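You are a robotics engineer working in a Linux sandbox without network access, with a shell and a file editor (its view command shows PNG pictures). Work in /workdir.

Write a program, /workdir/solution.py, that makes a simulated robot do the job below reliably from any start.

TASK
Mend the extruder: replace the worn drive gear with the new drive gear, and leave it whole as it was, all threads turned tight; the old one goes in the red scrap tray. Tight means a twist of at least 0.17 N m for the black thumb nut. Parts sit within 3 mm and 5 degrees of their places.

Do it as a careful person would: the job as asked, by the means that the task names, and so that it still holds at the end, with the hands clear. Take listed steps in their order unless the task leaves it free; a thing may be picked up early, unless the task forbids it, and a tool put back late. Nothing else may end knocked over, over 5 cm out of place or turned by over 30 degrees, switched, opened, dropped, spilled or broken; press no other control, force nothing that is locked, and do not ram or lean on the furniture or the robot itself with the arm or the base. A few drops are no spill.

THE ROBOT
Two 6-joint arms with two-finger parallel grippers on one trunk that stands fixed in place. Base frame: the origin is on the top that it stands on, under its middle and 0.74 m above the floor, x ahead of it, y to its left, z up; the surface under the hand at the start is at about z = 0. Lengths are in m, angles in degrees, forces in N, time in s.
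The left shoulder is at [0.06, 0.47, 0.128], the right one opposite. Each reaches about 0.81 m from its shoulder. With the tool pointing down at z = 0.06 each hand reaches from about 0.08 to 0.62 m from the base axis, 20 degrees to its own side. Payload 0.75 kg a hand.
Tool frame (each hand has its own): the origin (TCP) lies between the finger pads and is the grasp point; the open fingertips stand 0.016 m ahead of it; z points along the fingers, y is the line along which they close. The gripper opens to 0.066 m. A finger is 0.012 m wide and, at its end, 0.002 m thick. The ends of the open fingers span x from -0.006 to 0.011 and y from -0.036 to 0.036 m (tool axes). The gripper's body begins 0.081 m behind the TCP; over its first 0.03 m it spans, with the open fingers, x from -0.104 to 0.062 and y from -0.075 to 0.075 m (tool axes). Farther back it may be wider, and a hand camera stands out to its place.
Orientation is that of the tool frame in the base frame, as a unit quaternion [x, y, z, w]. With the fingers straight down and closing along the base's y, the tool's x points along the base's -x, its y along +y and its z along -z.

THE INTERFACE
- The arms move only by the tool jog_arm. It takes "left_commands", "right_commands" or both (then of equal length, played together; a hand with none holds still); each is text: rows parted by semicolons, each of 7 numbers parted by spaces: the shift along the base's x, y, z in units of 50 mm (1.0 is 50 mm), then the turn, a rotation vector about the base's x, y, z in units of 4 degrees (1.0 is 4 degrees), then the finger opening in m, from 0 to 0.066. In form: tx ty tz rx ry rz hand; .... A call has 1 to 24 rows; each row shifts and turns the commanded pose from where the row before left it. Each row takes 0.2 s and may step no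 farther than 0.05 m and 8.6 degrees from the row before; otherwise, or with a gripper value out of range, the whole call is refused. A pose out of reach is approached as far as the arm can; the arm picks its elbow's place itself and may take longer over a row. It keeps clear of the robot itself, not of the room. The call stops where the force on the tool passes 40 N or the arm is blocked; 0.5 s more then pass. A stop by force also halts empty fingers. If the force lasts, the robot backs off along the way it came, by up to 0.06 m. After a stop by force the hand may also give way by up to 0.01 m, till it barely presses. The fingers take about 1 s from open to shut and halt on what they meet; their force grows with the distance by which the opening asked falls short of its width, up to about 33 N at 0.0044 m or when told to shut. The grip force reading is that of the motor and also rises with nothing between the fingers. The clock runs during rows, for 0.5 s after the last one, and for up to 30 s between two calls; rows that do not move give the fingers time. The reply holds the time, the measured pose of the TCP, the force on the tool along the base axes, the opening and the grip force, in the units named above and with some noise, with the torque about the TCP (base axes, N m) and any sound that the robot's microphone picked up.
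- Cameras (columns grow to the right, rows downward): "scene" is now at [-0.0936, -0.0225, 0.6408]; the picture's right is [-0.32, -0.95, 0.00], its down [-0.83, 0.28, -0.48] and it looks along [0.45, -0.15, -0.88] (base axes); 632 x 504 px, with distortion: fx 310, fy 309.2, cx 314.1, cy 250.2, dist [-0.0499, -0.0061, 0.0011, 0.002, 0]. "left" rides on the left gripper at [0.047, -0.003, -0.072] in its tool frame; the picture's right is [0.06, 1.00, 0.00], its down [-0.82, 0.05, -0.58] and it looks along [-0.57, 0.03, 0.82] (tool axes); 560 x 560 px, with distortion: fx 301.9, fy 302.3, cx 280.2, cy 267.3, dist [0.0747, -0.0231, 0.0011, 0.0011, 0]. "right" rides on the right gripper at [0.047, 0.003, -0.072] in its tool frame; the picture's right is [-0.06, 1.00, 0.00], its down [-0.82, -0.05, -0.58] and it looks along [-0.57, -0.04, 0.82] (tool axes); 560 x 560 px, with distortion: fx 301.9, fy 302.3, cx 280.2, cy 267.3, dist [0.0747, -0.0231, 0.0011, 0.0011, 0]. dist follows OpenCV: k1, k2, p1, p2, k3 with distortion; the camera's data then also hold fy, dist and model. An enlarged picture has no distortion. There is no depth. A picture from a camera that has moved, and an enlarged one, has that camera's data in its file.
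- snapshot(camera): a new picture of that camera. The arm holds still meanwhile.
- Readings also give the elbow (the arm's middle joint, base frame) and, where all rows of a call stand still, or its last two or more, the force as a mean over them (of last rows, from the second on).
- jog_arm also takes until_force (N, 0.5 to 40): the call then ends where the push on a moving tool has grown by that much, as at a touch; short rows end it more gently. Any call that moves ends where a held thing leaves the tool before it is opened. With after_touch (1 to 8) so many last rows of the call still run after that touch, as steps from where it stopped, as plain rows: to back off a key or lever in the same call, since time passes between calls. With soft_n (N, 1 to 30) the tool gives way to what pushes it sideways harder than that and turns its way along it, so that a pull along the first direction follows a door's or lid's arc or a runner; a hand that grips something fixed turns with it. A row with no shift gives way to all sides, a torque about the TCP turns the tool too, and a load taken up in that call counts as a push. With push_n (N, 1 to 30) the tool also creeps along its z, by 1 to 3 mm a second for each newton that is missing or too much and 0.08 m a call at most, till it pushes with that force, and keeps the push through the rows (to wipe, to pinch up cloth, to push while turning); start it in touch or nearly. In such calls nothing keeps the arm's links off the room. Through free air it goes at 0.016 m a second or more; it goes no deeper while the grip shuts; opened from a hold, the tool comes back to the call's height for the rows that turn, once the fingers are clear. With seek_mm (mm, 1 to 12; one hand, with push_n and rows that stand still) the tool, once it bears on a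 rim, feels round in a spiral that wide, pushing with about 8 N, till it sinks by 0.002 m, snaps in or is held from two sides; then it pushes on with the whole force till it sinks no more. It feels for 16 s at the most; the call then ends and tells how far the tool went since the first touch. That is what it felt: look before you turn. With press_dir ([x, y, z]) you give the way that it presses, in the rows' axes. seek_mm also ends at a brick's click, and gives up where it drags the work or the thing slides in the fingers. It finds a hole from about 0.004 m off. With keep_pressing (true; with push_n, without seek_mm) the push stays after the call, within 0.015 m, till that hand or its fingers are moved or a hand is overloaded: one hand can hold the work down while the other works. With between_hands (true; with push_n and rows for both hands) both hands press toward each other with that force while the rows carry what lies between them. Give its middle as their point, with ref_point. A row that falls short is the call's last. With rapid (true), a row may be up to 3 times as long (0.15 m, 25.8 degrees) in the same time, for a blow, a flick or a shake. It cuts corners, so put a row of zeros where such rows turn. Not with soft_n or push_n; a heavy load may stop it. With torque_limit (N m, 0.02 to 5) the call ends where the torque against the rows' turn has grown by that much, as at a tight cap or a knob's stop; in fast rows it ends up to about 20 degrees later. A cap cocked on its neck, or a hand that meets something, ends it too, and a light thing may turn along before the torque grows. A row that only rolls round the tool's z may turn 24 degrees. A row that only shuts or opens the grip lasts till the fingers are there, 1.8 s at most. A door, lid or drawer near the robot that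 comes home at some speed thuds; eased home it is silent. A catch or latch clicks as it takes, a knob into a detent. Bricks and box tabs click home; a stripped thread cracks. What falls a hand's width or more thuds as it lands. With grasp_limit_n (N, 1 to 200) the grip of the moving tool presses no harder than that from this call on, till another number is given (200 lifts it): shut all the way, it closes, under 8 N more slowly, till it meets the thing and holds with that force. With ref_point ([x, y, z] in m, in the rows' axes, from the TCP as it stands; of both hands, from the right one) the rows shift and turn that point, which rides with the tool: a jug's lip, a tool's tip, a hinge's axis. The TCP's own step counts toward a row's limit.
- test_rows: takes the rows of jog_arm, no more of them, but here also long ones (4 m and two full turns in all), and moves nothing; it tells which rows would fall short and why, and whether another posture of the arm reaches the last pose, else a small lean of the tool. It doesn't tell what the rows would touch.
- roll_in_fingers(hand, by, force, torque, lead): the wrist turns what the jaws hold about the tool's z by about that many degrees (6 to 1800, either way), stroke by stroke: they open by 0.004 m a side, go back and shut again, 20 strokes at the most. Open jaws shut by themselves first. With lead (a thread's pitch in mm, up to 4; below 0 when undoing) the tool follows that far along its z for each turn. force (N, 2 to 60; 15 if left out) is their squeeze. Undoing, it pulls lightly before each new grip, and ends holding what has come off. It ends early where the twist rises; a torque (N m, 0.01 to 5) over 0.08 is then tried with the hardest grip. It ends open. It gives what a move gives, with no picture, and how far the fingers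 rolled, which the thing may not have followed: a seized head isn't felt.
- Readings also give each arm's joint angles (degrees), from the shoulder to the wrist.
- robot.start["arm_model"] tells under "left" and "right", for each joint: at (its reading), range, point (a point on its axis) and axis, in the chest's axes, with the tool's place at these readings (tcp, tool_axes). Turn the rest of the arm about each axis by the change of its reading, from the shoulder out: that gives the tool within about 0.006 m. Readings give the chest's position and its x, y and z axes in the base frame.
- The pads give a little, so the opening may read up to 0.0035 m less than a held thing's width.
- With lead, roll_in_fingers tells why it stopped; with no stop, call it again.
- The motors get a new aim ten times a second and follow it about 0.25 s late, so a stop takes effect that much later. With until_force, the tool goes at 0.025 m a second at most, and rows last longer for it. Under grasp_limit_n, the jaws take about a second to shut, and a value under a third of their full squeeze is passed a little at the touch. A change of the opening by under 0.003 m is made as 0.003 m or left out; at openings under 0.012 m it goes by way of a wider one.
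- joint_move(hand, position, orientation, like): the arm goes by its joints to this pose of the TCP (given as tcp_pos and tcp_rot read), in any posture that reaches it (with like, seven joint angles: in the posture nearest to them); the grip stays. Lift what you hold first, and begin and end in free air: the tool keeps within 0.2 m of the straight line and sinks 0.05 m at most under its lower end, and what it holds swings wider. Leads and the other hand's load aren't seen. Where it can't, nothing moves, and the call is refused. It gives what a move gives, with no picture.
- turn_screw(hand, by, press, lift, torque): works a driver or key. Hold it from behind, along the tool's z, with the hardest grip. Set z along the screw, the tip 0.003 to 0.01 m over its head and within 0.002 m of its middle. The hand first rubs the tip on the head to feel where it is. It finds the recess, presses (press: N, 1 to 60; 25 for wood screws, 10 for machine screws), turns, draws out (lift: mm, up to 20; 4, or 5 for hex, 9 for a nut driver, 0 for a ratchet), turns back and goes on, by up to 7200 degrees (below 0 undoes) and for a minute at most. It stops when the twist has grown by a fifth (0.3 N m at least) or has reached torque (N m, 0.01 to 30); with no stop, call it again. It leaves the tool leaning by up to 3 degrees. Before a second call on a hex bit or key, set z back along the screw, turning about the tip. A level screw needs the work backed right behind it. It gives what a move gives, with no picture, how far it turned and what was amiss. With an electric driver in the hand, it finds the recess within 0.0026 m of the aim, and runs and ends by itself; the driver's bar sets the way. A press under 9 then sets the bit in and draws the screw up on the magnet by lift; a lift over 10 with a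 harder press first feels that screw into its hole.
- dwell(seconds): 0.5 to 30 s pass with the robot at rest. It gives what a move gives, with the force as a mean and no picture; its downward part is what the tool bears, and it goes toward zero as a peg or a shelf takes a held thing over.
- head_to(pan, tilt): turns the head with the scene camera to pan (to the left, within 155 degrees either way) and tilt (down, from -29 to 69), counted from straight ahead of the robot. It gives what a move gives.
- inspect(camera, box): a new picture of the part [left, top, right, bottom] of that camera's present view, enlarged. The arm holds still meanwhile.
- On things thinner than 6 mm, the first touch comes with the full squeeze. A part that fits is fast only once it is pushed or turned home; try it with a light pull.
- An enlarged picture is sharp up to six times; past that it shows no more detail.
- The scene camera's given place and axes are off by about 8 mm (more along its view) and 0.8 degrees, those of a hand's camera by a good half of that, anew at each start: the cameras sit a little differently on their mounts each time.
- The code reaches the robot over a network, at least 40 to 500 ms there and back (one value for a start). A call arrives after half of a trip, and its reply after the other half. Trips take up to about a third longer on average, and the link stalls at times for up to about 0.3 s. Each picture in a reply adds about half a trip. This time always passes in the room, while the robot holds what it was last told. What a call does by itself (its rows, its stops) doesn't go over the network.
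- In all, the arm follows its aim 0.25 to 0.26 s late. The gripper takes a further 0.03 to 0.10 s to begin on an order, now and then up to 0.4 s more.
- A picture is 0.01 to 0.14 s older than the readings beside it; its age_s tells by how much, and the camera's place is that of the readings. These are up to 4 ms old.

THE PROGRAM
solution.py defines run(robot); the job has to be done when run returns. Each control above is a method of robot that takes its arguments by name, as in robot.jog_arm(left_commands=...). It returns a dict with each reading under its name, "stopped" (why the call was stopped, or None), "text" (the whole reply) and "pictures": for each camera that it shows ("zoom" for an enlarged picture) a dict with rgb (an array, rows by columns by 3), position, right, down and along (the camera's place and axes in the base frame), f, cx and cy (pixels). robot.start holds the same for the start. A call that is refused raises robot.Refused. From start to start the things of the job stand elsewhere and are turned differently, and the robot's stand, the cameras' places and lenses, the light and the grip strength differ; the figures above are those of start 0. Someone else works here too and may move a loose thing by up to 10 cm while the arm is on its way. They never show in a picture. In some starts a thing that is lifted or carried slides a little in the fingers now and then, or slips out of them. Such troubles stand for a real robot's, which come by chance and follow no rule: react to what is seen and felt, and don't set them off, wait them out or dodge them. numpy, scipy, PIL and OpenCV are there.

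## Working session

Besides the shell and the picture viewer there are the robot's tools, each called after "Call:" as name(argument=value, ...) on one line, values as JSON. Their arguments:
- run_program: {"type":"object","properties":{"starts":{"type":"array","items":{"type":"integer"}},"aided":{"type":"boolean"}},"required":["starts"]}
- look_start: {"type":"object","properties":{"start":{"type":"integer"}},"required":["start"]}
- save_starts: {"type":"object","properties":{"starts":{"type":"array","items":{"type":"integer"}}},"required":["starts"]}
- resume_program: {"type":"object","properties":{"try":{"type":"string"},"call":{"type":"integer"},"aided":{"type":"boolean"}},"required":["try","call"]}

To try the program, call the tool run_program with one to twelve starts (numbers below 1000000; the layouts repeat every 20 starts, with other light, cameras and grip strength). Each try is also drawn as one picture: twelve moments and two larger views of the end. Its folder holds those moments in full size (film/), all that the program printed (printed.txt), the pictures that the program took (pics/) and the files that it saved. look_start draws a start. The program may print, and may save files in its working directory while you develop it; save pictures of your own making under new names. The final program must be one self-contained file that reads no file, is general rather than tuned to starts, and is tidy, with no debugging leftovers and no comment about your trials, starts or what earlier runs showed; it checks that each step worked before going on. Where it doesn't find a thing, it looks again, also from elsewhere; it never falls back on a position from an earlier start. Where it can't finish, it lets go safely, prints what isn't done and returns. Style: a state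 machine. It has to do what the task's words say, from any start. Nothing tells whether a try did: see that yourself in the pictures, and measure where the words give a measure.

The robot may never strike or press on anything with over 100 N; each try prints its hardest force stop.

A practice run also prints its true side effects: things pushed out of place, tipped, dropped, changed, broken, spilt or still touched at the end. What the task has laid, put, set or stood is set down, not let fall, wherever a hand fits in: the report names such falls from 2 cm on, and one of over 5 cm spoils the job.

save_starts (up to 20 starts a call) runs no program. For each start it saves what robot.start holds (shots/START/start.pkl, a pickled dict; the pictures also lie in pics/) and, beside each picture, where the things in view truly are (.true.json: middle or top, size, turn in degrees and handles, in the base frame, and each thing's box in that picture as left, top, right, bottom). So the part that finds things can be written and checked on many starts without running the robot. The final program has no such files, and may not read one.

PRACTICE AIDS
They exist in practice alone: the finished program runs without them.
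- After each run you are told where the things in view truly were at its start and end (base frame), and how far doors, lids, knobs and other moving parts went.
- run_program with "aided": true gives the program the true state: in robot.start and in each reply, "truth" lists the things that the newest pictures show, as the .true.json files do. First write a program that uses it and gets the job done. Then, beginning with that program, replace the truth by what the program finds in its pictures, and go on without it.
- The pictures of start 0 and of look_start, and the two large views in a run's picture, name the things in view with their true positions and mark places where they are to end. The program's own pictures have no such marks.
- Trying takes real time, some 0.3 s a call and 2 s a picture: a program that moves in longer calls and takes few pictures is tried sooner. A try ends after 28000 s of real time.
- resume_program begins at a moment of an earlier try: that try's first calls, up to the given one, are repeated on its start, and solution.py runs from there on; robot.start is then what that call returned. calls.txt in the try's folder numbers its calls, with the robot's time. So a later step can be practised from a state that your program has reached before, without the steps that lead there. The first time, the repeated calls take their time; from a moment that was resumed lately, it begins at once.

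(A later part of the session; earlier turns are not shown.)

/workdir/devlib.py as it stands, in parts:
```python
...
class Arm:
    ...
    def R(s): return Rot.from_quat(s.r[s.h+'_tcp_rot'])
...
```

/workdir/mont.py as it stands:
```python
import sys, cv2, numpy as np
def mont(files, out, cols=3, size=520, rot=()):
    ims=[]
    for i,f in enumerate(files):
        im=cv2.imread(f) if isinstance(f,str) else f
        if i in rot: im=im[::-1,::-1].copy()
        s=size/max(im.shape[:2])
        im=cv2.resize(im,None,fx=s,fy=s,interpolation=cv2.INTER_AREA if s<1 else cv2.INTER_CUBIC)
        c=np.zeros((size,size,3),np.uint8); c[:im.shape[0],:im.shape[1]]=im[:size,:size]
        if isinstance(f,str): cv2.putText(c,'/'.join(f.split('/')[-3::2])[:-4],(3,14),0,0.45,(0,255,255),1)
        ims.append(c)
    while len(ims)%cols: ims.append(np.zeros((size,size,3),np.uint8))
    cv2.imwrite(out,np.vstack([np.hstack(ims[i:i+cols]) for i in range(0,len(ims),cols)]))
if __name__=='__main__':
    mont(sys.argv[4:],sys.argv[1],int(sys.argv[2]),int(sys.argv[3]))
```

View /workdir/tmp/a.png

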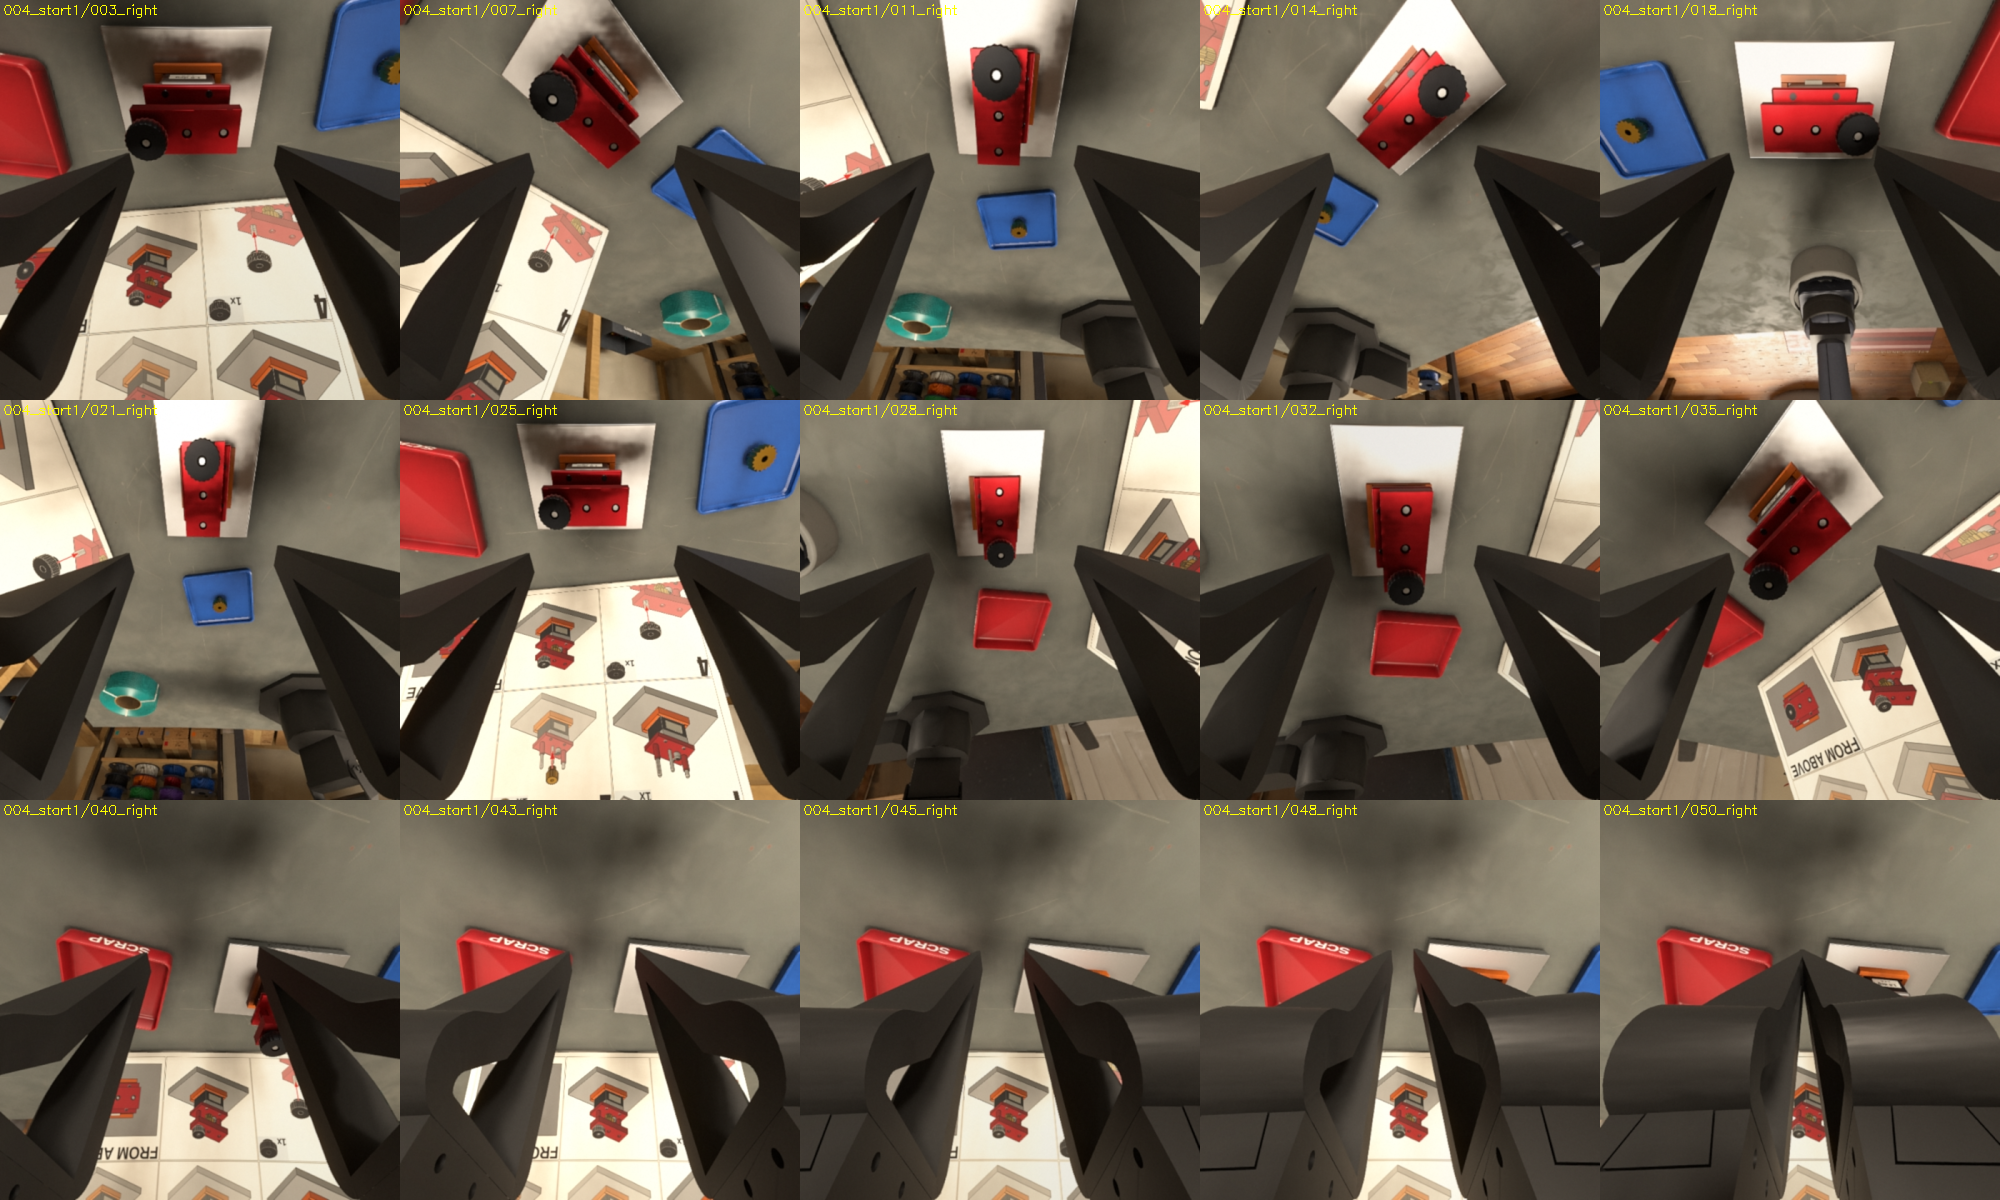

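```bash
cd /workdir; d=$(ls -d runs/* | tail -1); python3 mont.py tmp/a.png 3 560 $d/pics/{004,008,012,015,033,036}_zoom.png; cat $d/pics/004_zoom.json; echo; cat $d/pics/003_right.json; python3 - <<'EOF'
import pickle,numpy as np
from scipy.spatial.transform import Rotation as Rot
np.set_printoptions(precision=4, suppress=True, linewidth=160)
for i in range(6):
    s=pickle.load(open('shots/%d/start.pkl'%i,'rb'))
    for h in('left','right'):
        P=s['pictures'][h];R=Rot.from_quat(s[h+'_tcp_rot']).as_matrix()
        print(i,h,R.T@(P['position']-s[h+'_tcp_pos']),R.T@P['right'],R.T@P['along'],P['f'],P['fy'],P['cx'],P['cy'],P['dist'],P['rgb'].shape)
EOF
```

```text
{"position": [0.1908, 0.006, 0.2221], "right": [0.1639, 0.9864, -0.01], "down": [0.809, -0.1286, 0.5735], "along": [0.5644, -0.1021, -0.8191], "f": 612.7, "cx": 280.6, "cy": 527.7, "age_s": 0.112}
{"position": [0.1908, 0.006, 0.2221], "right": [0.1639, 0.9864, -0.0101], "down": [0.8091, -0.1286, 0.5735], "along": [0.5644, -0.1022, -0.8192], "f": 301.9, "cx": 280.2, "cy": 267.3, "fy": 302.3, "dist": [0.0747, -0.0231, 0.0011, 0.0011, 0], "model": "radial", "age_s": 0.129}0 left [ 0.0467 -0.0027 -0.0711] [0.0601 0.9982 0.0011] [-0.573   0.0336  0.819 ] 301.9 302.3 280.2 267.3 [ 0.0747 -0.0231  0.0011  0.0011  0.    ] (560, 560, 3)
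0 right [ 0.0482  0.0022 -0.0717] [-0.0615  0.998   0.0031] [-0.5743 -0.0379  0.8179] 301.9 302.3 280.2 267.3 [ 0.0747 -0.0231  0.0011  0.0011  0.    ] (560, 560, 3)
1 left [ 0.0469 -0.0025 -0.0707] [ 0.0587  0.9982 -0.0005] [-0.5727  0.0341  0.819 ] 301.9 302.3 280.2 267.3 [ 0.0747 -0.0231  0.0011  0.0011  0.    ] (560, 560, 3)
1 right [ 0.0478  0.0025 -0.0719] [-0.0601  0.9982  0.0033] [-0.5722 -0.0372  0.8193] 301.9 302.3 280.2 267.3 [ 0.0747 -0.0231  0.0011  0.0011  0.    ] (560, 560, 3)
2 left [ 0.0474 -0.002  -0.0707] [ 0.0602  0.9983 -0.0029] [-0.5739  0.0369  0.8182] 301.9 302.3 280.2 267.3 [ 0.0747 -0.0231  0.0011  0.0011  0.    ] (560, 560, 3)
2 right [ 0.0474  0.0023 -0.072 ] [-0.0596  0.9982 -0.0011] [-0.5741 -0.0332  0.8181] 301.9 302.3 280.2 267.3 [ 0.0747 -0.0231  0.0011  0.0011  0.    ] (560, 560, 3)
3 left [ 0.0481 -0.0025 -0.0706] [ 0.0613  0.9982 -0.0015] [-0.5755  0.0366  0.817 ] 301.9 302.3 280.2 267.3 [ 0.0747 -0.0231  0.0011  0.0011  0.    ] (560, 560, 3)
3 right [ 0.047   0.0027 -0.072 ] [-0.0573  0.9983  0.0001] [-0.5754 -0.033   0.8173] 301.9 302.3 280.2 267.3 [ 0.0747 -0.0231  0.0011  0.0011  0.    ] (560, 560, 3)
4 left [ 0.0478 -0.0034 -0.0708] [ 0.0605  0.9981 -0.0001] [-0.5761  0.0351  0.8167] 301.9 302.3 280.2 267.3 [ 0.0747 -0.0231  0.0011  0.0011  0.    ] (560, 560, 3)
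4 right [ 0.0474  0.0033 -0.072 ] [-0.059   0.9983  0.    ] [-0.5749 -0.034   0.8175] 301.9 302.3 280.2 267.3 [ 0.0747 -0.0231  0.0011  0.0011  0.    ] (560, 560, 3)
5 left [ 0.047  -0.0024 -0.0706] [0.0612 0.9981 0.0007] [-0.5741  0.0345  0.8181] 301.9 302.3 280.2 267.3 [ 0.0747 -0.0231  0.0011  0.0011  0.    ] (560, 560, 3)
5 right [ 0.0475  0.002  -0.072 ] [-0.0596  0.9982 -0.0001] [-0.5742 -0.0342  0.818 ] 301.9 302.3 280.2 267.3 [ 0.0747 -0.0231  0.0011  0.0011  0.    ] (560, 560, 3)
```

View /workdir/tmp/a.png

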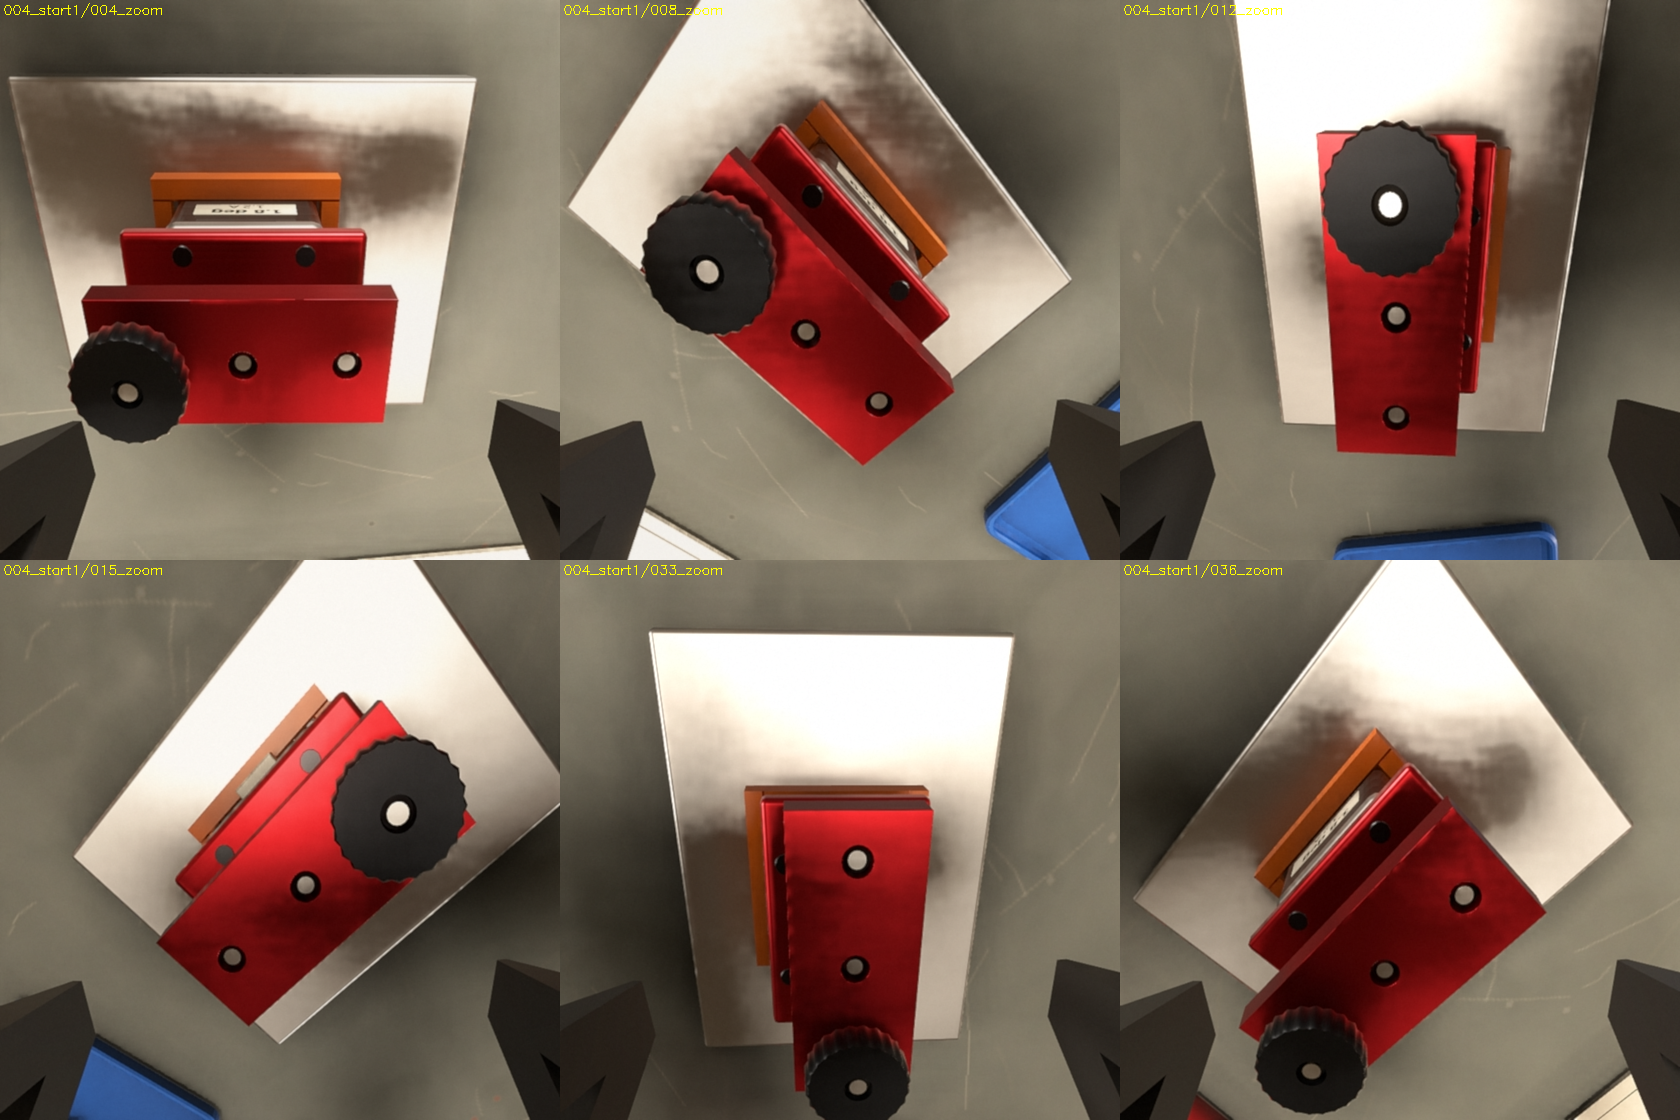

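```bash
cd /workdir; cat > vis.py <<'EOF'
import numpy as np, cv2
from scipy.spatial import ConvexHull
from scipy.spatial.transform import Rotation as Rot
MM=1e-3
def pose(R=None,p=(0,0,0)):
    T=np.eye(4)
    if R is not None: T[:3,:3]=R
    T[:3,3]=p
    return T
def turn(v): return Rot.from_rotvec(v,degrees=True).as_matrix()
def rotvec(R): return Rot.from_matrix(R).as_rotvec(degrees=True)
inv=np.linalg.inv
def apply(T,P): return np.asarray(P)@T[:3,:3].T+T[:3,3]
def unit(v): return v/np.linalg.norm(v,axis=-1,keepdims=True)

class View:
    def __init__(s,pic):
        rgb=np.ascontiguousarray(pic['rgb']); s.f=pic['f']; s.c=np.array([pic['cx'],pic['cy']],float)
        if pic.get('dist') is not None:
            K=np.array([[s.f,0,s.c[0]],[0,pic['fy'],s.c[1]],[0,0,1]]);K2=K.copy();K2[1,1]=s.f
            rgb=cv2.undistort(rgb,K,np.array(pic['dist'],float),None,K2)
        s.rgb=rgb; s.size=np.array(rgb.shape[1::-1])
        s.img=cv2.GaussianBlur(np.sqrt(rgb.astype(np.float32)+8)*16,(0,0),0.9)
        s.pose=pose(Rot.from_matrix(np.array([pic['right'],pic['down'],pic['along']]).T).as_matrix(),pic['position'])
    def project(s,P):
        C=apply(inv(s.pose),P); return C[...,:2]/np.maximum(C[...,2:],1e-3)*s.f+s.c
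    def rays(s,px):
        px=np.asarray(px,float); return np.concatenate([(px-s.c)/s.f,np.ones(px.shape[:-1]+(1,))],-1)@s.pose[:3,:3].T
    def on_plane(s,px,T,z=0):
        o=apply(inv(T),s.pose[:3,3]); d=s.rays(px)@T[:3,:3]
        return o+d*((z-o[2])/d[...,2:])

class Shape:
    """Solids that hide things, and edges to look for (mm in, m out)."""
    def __init__(s): s.solids=[];s.rows=[];s.tubes=[]
    def solid(s,pts): s.solids.append(ConvexHull(np.array(pts,float)*MM).equations)
    def line(s,a,b,n1=(0,0,0),n2=(0,0,0),r=0,step=1.5,w=1,trim=0.8):
        a,b=np.array(a,float),np.array(b,float);L=np.linalg.norm(b-a);t=(b-a)/L
        n=max(2,int((L-2*trim)/step))
        for u in np.linspace(trim,L-trim,n): s.rows.append([*(a+u*t)*MM,*t,*n1,*n2,r*MM,w])
    def box(s,lo,hi,r=0,step=1.5,edges='tbs',w=1):
        lo,hi=np.array(lo,float),np.array(hi,float);B=(lo,hi);E=np.eye(3)
        k=0.15+0.35*r
        s.solid([[(lo+k,hi-k)[i][0],(lo+k,hi-k)[j][1],(lo+k,hi-k)[l][2]] for i in(0,1) for j in(0,1) for l in(0,1)])
        for ax in range(3):
            u,v=(ax+1)%3,(ax+2)%3
            for i in(0,1):
                for j in(0,1):
                    a=lo.copy();a[u]=B[i][u];a[v]=B[j][v];b=a.copy();b[ax]=hi[ax]
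                    kind='s' if ax==2 else 't' if a[2]==hi[2] else 'b'
                    n1,n2=E[u]*(2*i-1),E[v]*(2*j-1)
                    if kind in edges: s.line(a-r*(n1+n2),b-r*(n1+n2),n1,n2,r,step,w,0.8+r)
    def ring(s,x,y,z,r,n=24,w=1):
        for a in np.arange(n)*2*np.pi/n:
            s.rows.append([(x+r*np.cos(a))*MM,(y+r*np.sin(a))*MM,z*MM,-np.sin(a),np.cos(a),0,0,0,0,0,0,0,0,w])
    def rod(s,x,y,z0,z1,r,sides=True,w=1,step=1.5):
        a=np.arange(16)*np.pi/8
        s.solid([[x+(r-.1)*np.cos(t),y+(r-.1)*np.sin(t),z] for t in a for z in(z0+.1,z1-.1)])
        if sides:
            for z in np.linspace(z0+.7,z1-.7,max(2,int((z1-z0)/step))): s.tubes.append([x*MM,y*MM,z*MM,r*MM,w])
    def edges(s,eye):
        A=np.array(s.rows).reshape(-1,14);P,T,n1,n2,r,w=A[:,:3],A[:,3:6],A[:,6:9],A[:,9:12],A[:,12],A[:,13]
        d=unit(eye-P);f1,f2=(d*n1).sum(1),(d*n2).sum(1)
        plain=~n1.any(1)
        sil=f1*f2<0
        keep=plain|sil|((r==0)&(f1>0)&(f2>0))
        side=unit(np.cross(T,d));side*=np.sign((side*(n1+n2)).sum(1))[:,None]
        P=P+side*r[:,None]
        P,T,w=P[keep],T[keep],w[keep]
        if s.tubes:
            U=np.array(s.tubes);d=eye[:2]-U[:,:2];L=np.linalg.norm(d,axis=1,keepdims=True);d=d/L
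            c=np.minimum(U[:,3:4]/L,1);ok=c[:,0]<.5
            for sg in(1,-1):
                o=(d*c+sg*d[:,::-1]*[-1,1]*np.sqrt(1-c*c))*U[:,3:4]
                P=np.r_[P,np.c_[U[:,:2]+o,U[:,2]][ok]];T=np.r_[T,np.tile([0,0,1.],(ok.sum(),1))];w=np.r_[w,U[ok,4]]
        return P,T,w
    def hides(s,eye,P,grow=0):
        out=np.zeros(len(P),bool);D=P-eye
        for E in s.solids:
            a=E[:,:3]@eye+E[:,3]-grow;b=D@E[:,:3].T
            with np.errstate(divide='ignore',invalid='ignore'): t=-a/b
            out|=np.maximum(np.where(b<0,t,0).max(1),0)<np.minimum(np.where(b>0,t,1).min(1),1)
        return out

def visible(view,shape,T,others=()):
    eye=view.pose[:3,3];e=apply(inv(T),eye)
    P,D,w=shape.edges(e)
    ok=~shape.hides(e,P);W=apply(T,P)
    for sh,To in others:
        Ti=inv(To);ok&=~sh.hides(apply(Ti,eye),apply(Ti,W),0.7*MM)
    px=view.project(W);ok&=((px>4)&(px<view.size-5)).all(1)
    ok&=np.linalg.norm(np.cross(D,unit(e-P)),axis=1)>0.15
    return P[ok],D[ok],w[ok]
def normals(view,T,P,D):
    px=view.project(apply(T,P));t=unit(view.project(apply(T,P+1e-4*D))-px)
    return px,t,t[:,::-1]*[-1,1]
def profiles(view,px,t,n,reach):
    k=np.arange(-reach-2,reach+3)
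    acc=0
    for o in(-2,0,2):
        G=(px[:,None]+o*t[:,None]+k[None,:,None]*n[:,None]).astype(np.float32)
        acc=acc+cv2.remap(view.img,G[...,0],G[...,1],cv2.INTER_LINEAR,borderMode=cv2.BORDER_REPLICATE)/3
    return np.linalg.norm(acc[:,2:]-acc[:,:-2],axis=2)/2
def find_edges(view,px,t,n,sigma):
    reach=int(np.ceil(2.5*sigma))+1
    g=profiles(view,px,t,n,reach);a,b,c=g[:,:-2],g[:,1:-1],g[:,2:]
    peak=(b>=a)&(b>c)
    d=np.arange(-reach,reach+1)+np.clip(0.5*(a-c)/np.minimum(a-2*b+c,-1e-6),-.5,.5)
    strength=np.where(peak,b*b/(b*b+36),0)
    i=np.argmax(strength*np.exp(-d*d/(2*sigma*sigma)),1);r=np.arange(len(px))
    return d[r,i],strength[r,i]
def fit(view,shape,T0,others=(),sp=5,sr=3,centre=(0,0,0),sigmas=(10,7,5,3.5,2.5,2,1.5,1.5),start=None):
    """Pose of the shape that lays its edges on those of the picture."""
    T=T0.copy() if start is None else start.copy();centre=np.array(centre,float)
    prior=1/np.r_[np.ones(3)*np.array(sp)*MM,np.ones(3)*np.radians(sr)]**2
    for k,sg in enumerate(sigmas):
        if k%3==0: P,D,w=visible(view,shape,T,others)
        if len(P)<12: return T,0,None
        px,t,n=normals(view,T,P,D);d,st=find_edges(view,px,t,n,sg)
        C=apply(inv(view.pose)@T,P);g=np.c_[n,-(n*C[:,:2]).sum(1)/C[:,2]]*(view.f/C[:,2:])
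        g=g@(inv(view.pose)@T)[:3,:3];J=np.c_[g,np.cross(P-centre,g)]
        X=inv(T0)@T;off=np.r_[apply(X,centre)-centre,np.radians(rotvec(X[:3,:3]))]
        x=np.zeros(6)
        for s in(sg,.7*sg,.5*sg):
            W=w*st/(1+((d-J@x)/s)**2)**2/(4*max(1,sg/2)**2)
            H=J.T@(J*W[:,None])+np.diag(prior);x=np.linalg.solve(H,J.T@(W*d)-prior*off)
        R=turn(np.degrees(x[3:]));T=T@pose(R,centre-R@centre+x[:3])
    e=d-J@x
    return T,float((w*st*np.exp(-e*e/2/1.2**2)).sum()/w.sum()),dict(P=P,D=D,w=w,e=e,st=st,H=H,px=px+d[:,None]*n,n=n)
def overlay(view,items,scale=2):
    im=cv2.resize(view.rgb[...,::-1],None,fx=scale,fy=scale,interpolation=cv2.INTER_CUBIC)
    for k,(sh,T) in enumerate(items):
        P,D,w=visible(view,sh,T,items[:k]+items[k+1:])
        for p in (view.project(apply(T,P))+.5)*scale-.5: cv2.circle(im,(int(p[0]*8),int(p[1]*8)),8,[(0,255,0),(255,255,0),(255,0,255),(0,255,255)][k%4],-1,cv2.LINE_AA,3)
    return im
def shift_search(view,shape,T,others=(),reach=100,centre=(0,0,0),keep=4):
    """Shifts across the picture at which the shape's outline meets edges of the same direction."""
    P,D,w=visible(view,shape,T,others);px,t,n=normals(view,T,P,D)
    k=3;sm=cv2.resize(view.img,None,fx=1/k,fy=1/k,interpolation=cv2.INTER_AREA)
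    gx,gy=cv2.Sobel(sm,cv2.CV_32F,1,0)/8,cv2.Sobel(sm,cv2.CV_32F,0,1)/8
    mag=np.linalg.norm(np.hypot(gx,gy),axis=2)
    r=reach//k;maps=[]
    for a in np.arange(12)*np.pi/12:
        g=np.linalg.norm(gx*np.cos(a)+gy*np.sin(a),axis=2)
        m=(g/(mag+1e-3))**8*mag**2/(mag**2+100)
        maps.append(np.pad(cv2.GaussianBlur(m,(0,0),1),r+1,constant_values=0.1))
    S=np.zeros((2*r+1,2*r+1))
    for (x,y),b,wi in zip(np.round((px-1)/k).astype(int)+1,np.round(np.arctan2(n[:,1],n[:,0])/np.pi*12).astype(int)%12,w):
        S+=wi*maps[b][y:y+2*r+1,x:x+2*r+1]
    ys,xs=np.nonzero(S>=cv2.dilate(S,np.ones((5,5))));o=np.argsort(-S[ys,xs])[:keep]
    c=apply(T,centre);out=[];eye=view.pose[:3,3]
    for y,x in zip(ys[o],xs[o]):
        a,b=unit(c-eye),unit(view.rays(view.project(c)+(np.array([x,y])-r)*k))
        out.append(pose(None,(b-a)*np.linalg.norm(c-eye))@T)
    return out
EOF
cat > load.py <<'EOF'
import pickle,glob,json,cv2,numpy as np
def load(run):
    d=glob.glob('/workdir/runs/%03d_*'%run)[0] if isinstance(run,int) else run
    L=pickle.load(open(d+'/log.pkl','rb'))
    files=[f for f in sorted(glob.glob(d+'/pics/*.png'),key=lambda f:int(f.split('/')[-1].split('_')[0])) if not f.split('/')[-1].startswith('000')]
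    out=[];k=0
    for i,(n,kw,r) in enumerate(L):
        for c,p in r['pictures'].items():
            p=dict(p);p['rgb']=cv2.imread(files[k])[...,::-1];p['file']=files[k];k+=1
            out.append((i,n,kw,r,p))
    return L,out
EOF
cat > an2.py <<'EOF'
from vis import *; from load import *; from mont import mont
np.set_printoptions(precision=2, suppress=True, linewidth=160)
L,pics=load(4)
def model():
    s=Shape()
    s.box((-65,-50,0),(65,50,10),r=1,step=3)
    s.box((-34,-15,79),(34,15,89))
    s.ring(0,0,89,3.2);s.ring(-24,0,89,3.2)
    s.rod(24,0,94,103,12.2,sides=False);s.ring(24,0,103,12.2,48);s.ring(24,0,103,3.1)
    s.box((-30,-21,52),(30,21,58),r=1,edges='')
    s.box((-27,-27,10),(27,27,20),edges='')
    return s
M=model();T0=pose(turn([0,0,-96]),[0.238,0,0]);ims=[]
import time
for i,n,kw,r,p in pics:
    if n!='inspect': continue
    v=View(p);t=time.time()
    res=[fit(v,M,T0,sp=20,sr=5,centre=(0,0,.07),start=S) for S in shift_search(v,M,T0,centre=(0,0,.07))]
    T,sc,_=max(res,key=lambda x:x[1])
    print(i,np.array([x[1] for x in res]),(apply(T,[0,0,.089])-apply(T0,[0,0,.089]))*1e3,rotvec(T[:3,:3]@T0[:3,:3].T),time.time()-t)
    ims.append(overlay(v,[(M,T)]))
mont([ims[i] for i in(0,1,3,4,7,9)],'tmp/a.png',3,660)
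EOF
python3 an2.py
```

```text
3 [0.75 0.26 0.34 0.34] [  0.72 -12.27  -4.01] [-0.99  3.84 -3.62] 0.17275238037109375
6 [0.77 0.3  0.77 0.36] [ -0.74 -10.97  -4.07] [-1.    3.92 -3.63] 0.17000675201416016
9 [0.44 0.4  0.21 0.22] [ -3.52 -16.96  -2.31] [ 1.91  4.19 -3.05] 0.15586209297180176
12 [0.78 0.36 0.32 0.17] [ -3.28 -12.64  -3.81] [-1.16  5.17 -3.62] 0.16180038452148438
15 [0.75 0.17 0.34 0.25] [ -3.15 -14.37  -3.98] [-1.21  5.29 -3.66] 0.16268062591552734
18 [0.79 0.79 0.75 0.25] [ -6.53 -12.12  -1.49] [-0.75  4.87 -2.82] 0.15650391578674316
21 [0.76 0.29 0.46 0.39] [ -2.62 -12.77  -3.93] [-1.31  3.34 -3.07] 0.1720905303955078
24 [0.52 0.71 0.42 0.3 ] [ -3.83 -16.29  -2.86] [-2.31  4.82 -2.8 ] 0.15704107284545898
27 [0.44 0.3  0.29 0.29] [  0.22 -11.4    0.57] [-3.13  4.05 -3.45] 0.158768892288208
30 [0.42 0.6  0.38 0.18] [  1.68 -13.11  -2.85] [-2.37  3.56 -3.75] 0.1674196720123291
```

View /workdir/tmp/a.png

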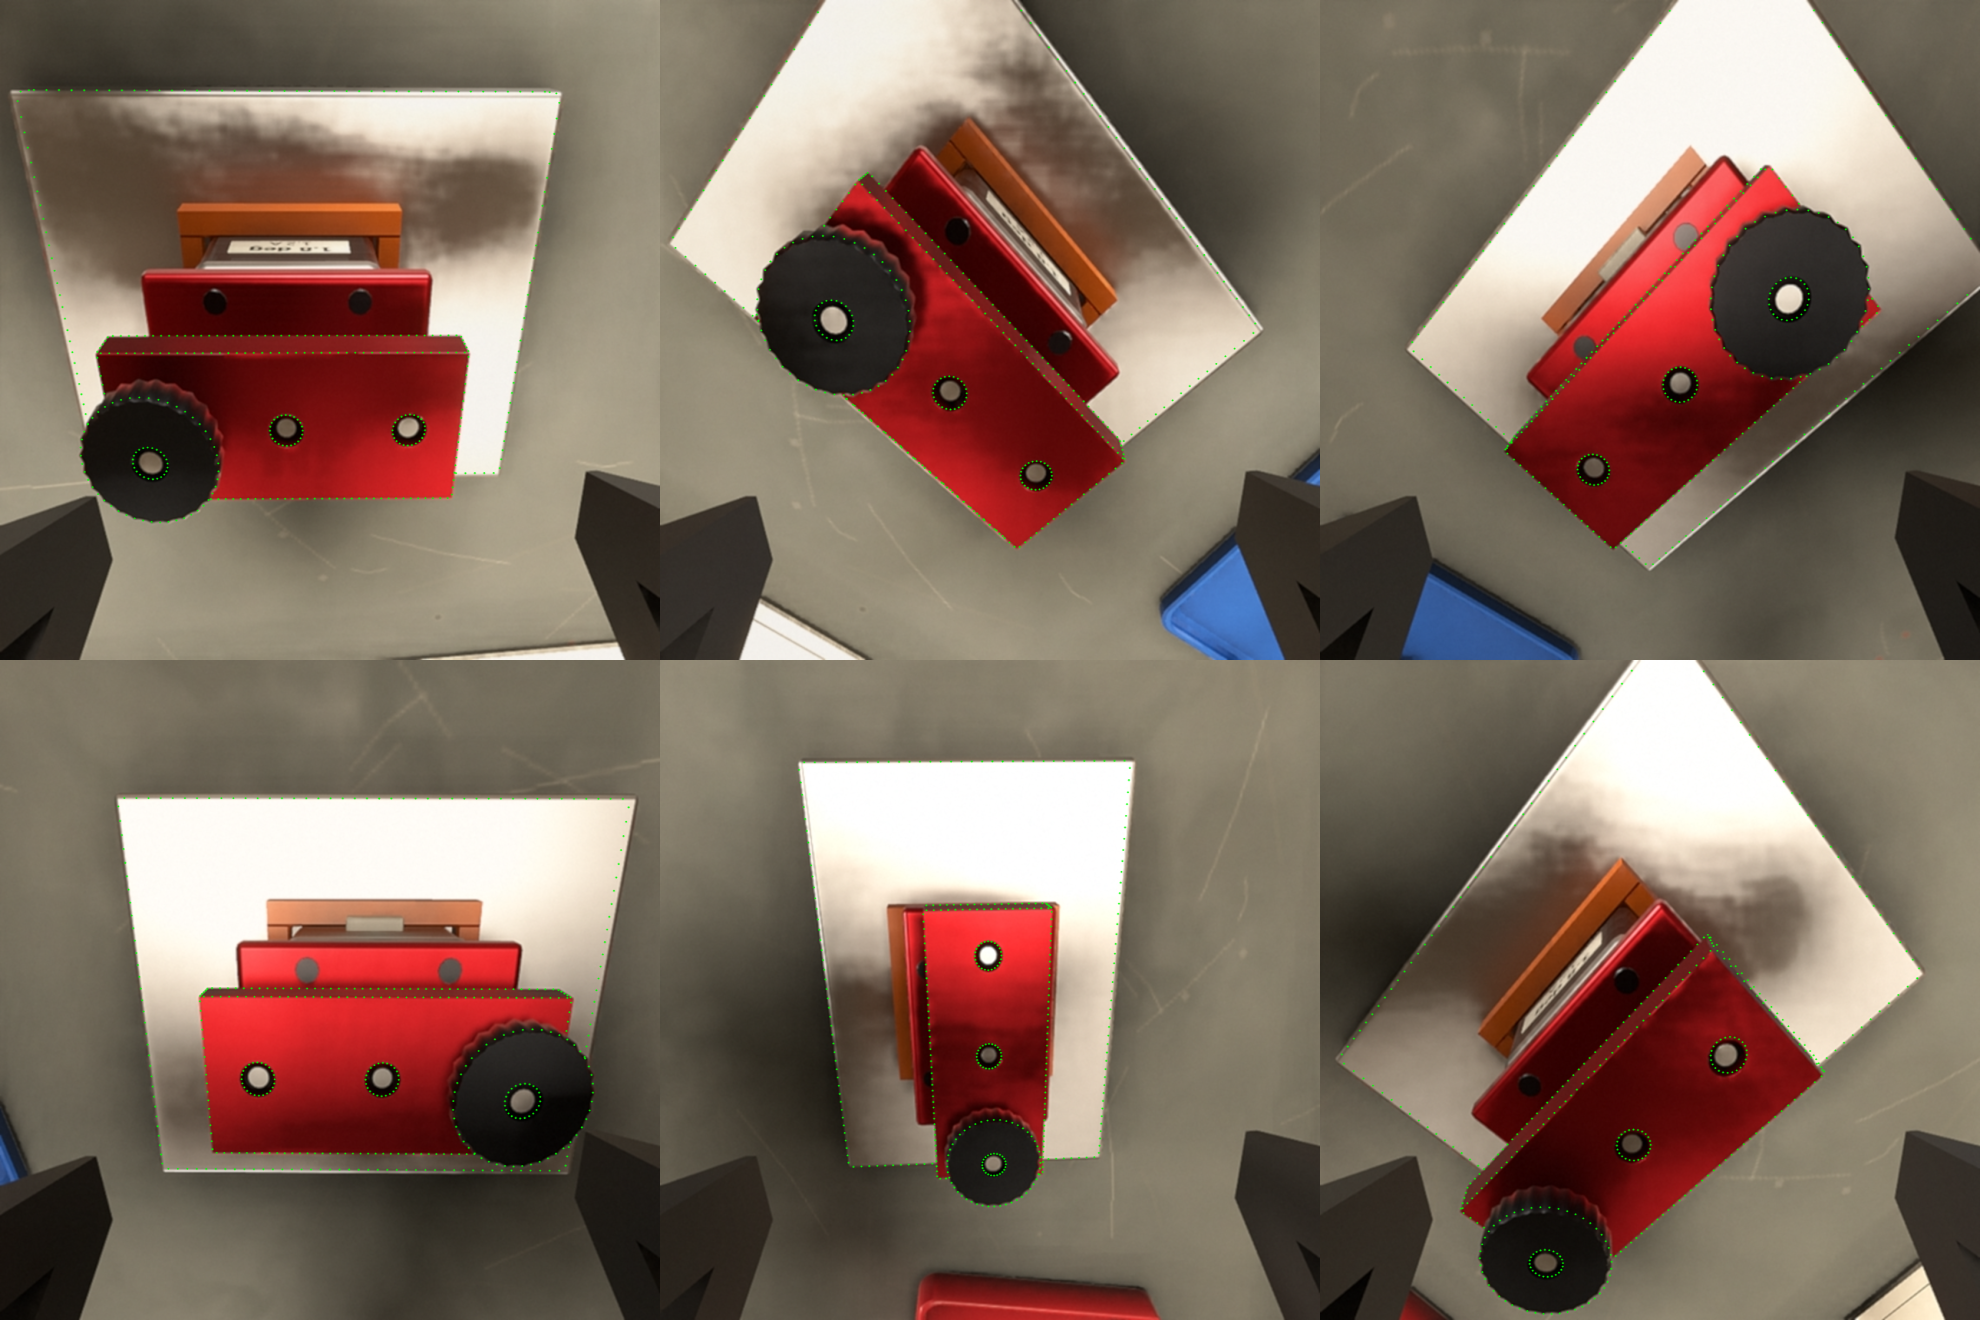

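```bash
cd /workdir; cat > calib.py <<'EOF'
from vis import *
def calibrate(build,par,free,views,Ts,others=None,sigs=(6,5,4,3,2.5,2,1.5,1.5),centre=(0,0,.07),refit=True,sp=20,sr=8):
    """build(par,k)->Shape. Gauss-Newton on dimensions with the poses marginalised"""
    for sg in sigs:
        H=np.eye(len(free))*0.05;b=np.zeros(len(free));scs=[]
        for k,v in enumerate(views):
            M=build(par,k);oth=others[k] if others else ()
            Ts[k],sc,_=fit(v,M,Ts[k],oth,sp=sp,sr=sr,centre=centre,sigmas=(max(sg,2),2,1.5));scs.append(sc)
            T=Ts[k];e=apply(inv(T),v.pose[:3,3]);P0,D0,w0=M.edges(e)
            P,D,w=visible(v,M,T,oth)
            idx=[np.argmin(np.abs(P0-p).sum(1)) for p in P]
            px,t,n=normals(v,T,P,D);d,st=find_edges(v,px,t,n,sg)
            C=apply(inv(v.pose)@T,P);g=np.c_[n,-(n*C[:,:2]).sum(1)/C[:,2]]*(v.f/C[:,2:]);g=g@(inv(v.pose)@T)[:3,:3]
            J=np.c_[g,np.cross(P-centre,g)];A=[]
            for f in free:
                for eps in(1e-5,-1e-5):
                    P1=build({**par,f:par[f]+eps},k).edges(e)[0]
                    if P1.shape==P0.shape and np.abs(P1-P0).max()<1e-6: break
                A.append(((P1-P0)[idx]*g).sum(1)/eps if P1.shape==P0.shape else np.zeros(len(P)))
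            A=np.array(A).T;W=st/(1+(d/sg)**2)**2
            Hp=inv(J.T@(J*W[:,None])+np.diag(1/np.r_[np.ones(3)*np.array(sp)*MM,np.ones(3)*np.radians(sr)]**2));B=A.T@(J*W[:,None])
            H+=A.T@(A*W[:,None])-B@Hp@B.T;b+=A.T@(W*d)-B@Hp@J.T@(W*d)
        x=np.linalg.solve(H,b)
        for f,dx in zip(free,x): par[f]+=np.clip(dx,-2,2)
    print(' '.join('%s=%.2f(%.2f)'%(f,par[f],s) for f,s in zip(free,np.sqrt(np.diag(inv(H))))));print('scores',np.round(scs,2))
    return par
def tri(views,Ts,pxs):
    A=np.zeros((3,3));b=np.zeros(3)
    for v,T,px in zip(views,Ts,pxs):
        o=apply(inv(T),v.pose[:3,3]);d=unit(v.rays(px)@T[:3,:3]);M=np.eye(3)-np.outer(d,d);A+=M;b+=M@o
    return np.linalg.solve(A,b)*1e3
EOF
cat > an2.py <<'EOF'
from calib import *; from load import *; from mont import mont
np.set_printoptions(precision=2, suppress=True, linewidth=160)
L,pics=load(4)
def model(p,k=0,full=True):
    s=Shape()
    s.box((-65,-50,0),(65,50,p['bh']),r=p['br'],step=3)
    s.box((-34,-15,79),(34,15,89))
    s.ring(0,0,89,p['hr']);s.ring(-24,0,89,p['hr'])
    s.rod(24,0,94,103,12.2,sides=False);s.ring(24,0,p['nz'],p['nr'],48);s.ring(24,0,p['nz'],p['nb'])
    s.box((-p['px'],-p['py'],p['pz0']),(p['px'],p['py'],58),r=p['pr'],edges='tbs' if full else '')
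    s.box((-p['hx'],-p['hy'],p['bh']),(p['hx'],p['hy'],p['hz']),edges='tbs' if full else '')
    s.box((-21,-21,8),(21,21,53),edges='')
    if full:
        for x in(-1,1):
            for y in(-1,1): s.ring(x*p['sx'],y*p['sx'],p['sz'],p['sr'],12)
        s.ring(0,0,p['t1'],p['tr'],12);s.ring(-24,0,p['t2'],p['tr'],12);s.ring(24,0,p['t3'],p['tr'],12)
    return s
par=dict(bh=8,br=1,hr=3.2,nz=103,nr=12.2,nb=3.1,px=30,py=21,pz0=52,pr=1,hx=27,hy=27,hz=16,sx=15.5,sz=58.3,sr=2.6,t1=88,t2=88,t3=102,tr=1.9)
M=model(par,0,False);T0=pose(turn([-1,4,-3.5])@turn([0,0,-96]),[0.232,-0.014,-0.004]);V=[];Ts=[]
for i,n,kw,r,p in pics:
    if n!='inspect': continue
    v=View(p)
    res=[fit(v,M,T0,sp=20,sr=5,centre=(0,0,.07),start=S) for S in shift_search(v,M,T0,centre=(0,0,.07))]
    T,sc,_=max(res,key=lambda x:x[1]);V.append(v);Ts.append(T)
k=560/660
print('holder corner',tri([V[0],V[1],V[9]],[Ts[0],Ts[1],Ts[9]],[np.array([177,209])*k,np.array([968-660,124])*k,np.array([1479-1320,1033-660])*k]))
print('plate corner',tri([V[0],V[1],V[9]],[Ts[0],Ts[1],Ts[9]],[np.array([142,276])*k,np.array([920-660,150])*k,np.array([1473-1320,1112-660])*k]))
print('screw',tri([V[0],V[1],V[9]],[Ts[0],Ts[1],Ts[9]],[np.array([215,301])*k,np.array([958-660,232])*k,np.array([1529-1320,1086-660])*k]))
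calibrate(model,par,list(par),V,Ts,sigs=(8,8,6,5,4,3,2.5,2,1.5,1.5))
T00=pose(turn([0,0,-96]),[0.238,0,0])
for T in Ts: print((apply(T,[0,0,.089])-apply(T00,[0,0,.089]))*1e3,rotvec(T[:3,:3]@T00[:3,:3].T))
pickle.dump(Ts,open('tmp/Ts4.pkl','wb'))
M=model(par);mont([overlay(V[i],[(M,Ts[i])]) for i in(1,3)],'tmp/a.png',2,800)
EOF
python3 an2.py
```

```text
holder corner [ 26.57 -27.22  25.44]
plate corner [ 30.34 -20.37  57.13]
screw [ 15.44 -15.79  59.59]
bh=12.10(0.23) br=1.38(0.28) hr=3.25(0.01) nz=103.44(0.05) nr=11.83(0.02) nb=3.30(0.02) px=30.79(0.04) py=20.99(0.03) pz0=52.91(0.17) pr=1.14(0.17) hx=27.32(0.02) hy=27.27(0.02) hz=22.74(0.13) sx=15.55(0.02) sz=58.73(0.13) sr=2.33(0.02) t1=88.00(4.47) t2=88.00(4.47) t3=102.00(4.47) tr=1.90(4.47)
scores [0.82 0.82 0.8  0.82 0.78 0.81 0.86 0.78 0.78 0.79]
[  0.69 -12.24  -3.89] [-1.3   3.9  -3.62]
[ -0.66 -10.98  -4.25] [-0.81  4.27 -3.54]
[ -2.43 -11.38  -4.01] [-0.79  4.68 -3.63]
[ -3.29 -12.63  -3.81] [-0.98  5.26 -3.63]
[ -3.01 -14.4   -3.42] [-1.52  5.49 -3.64]
[ -6.51 -11.85  -2.97] [-0.94  4.9  -2.85]
[ -2.48 -12.82  -4.12] [-1.29  3.98 -2.86]
[ -3.93 -16.57  -3.87] [-2.19  4.47 -2.97]
[  0.28 -15.33  -3.62] [-2.18  4.36 -3.6 ]
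[  1.81 -13.86  -3.62] [-1.89  4.06 -3.78]
```

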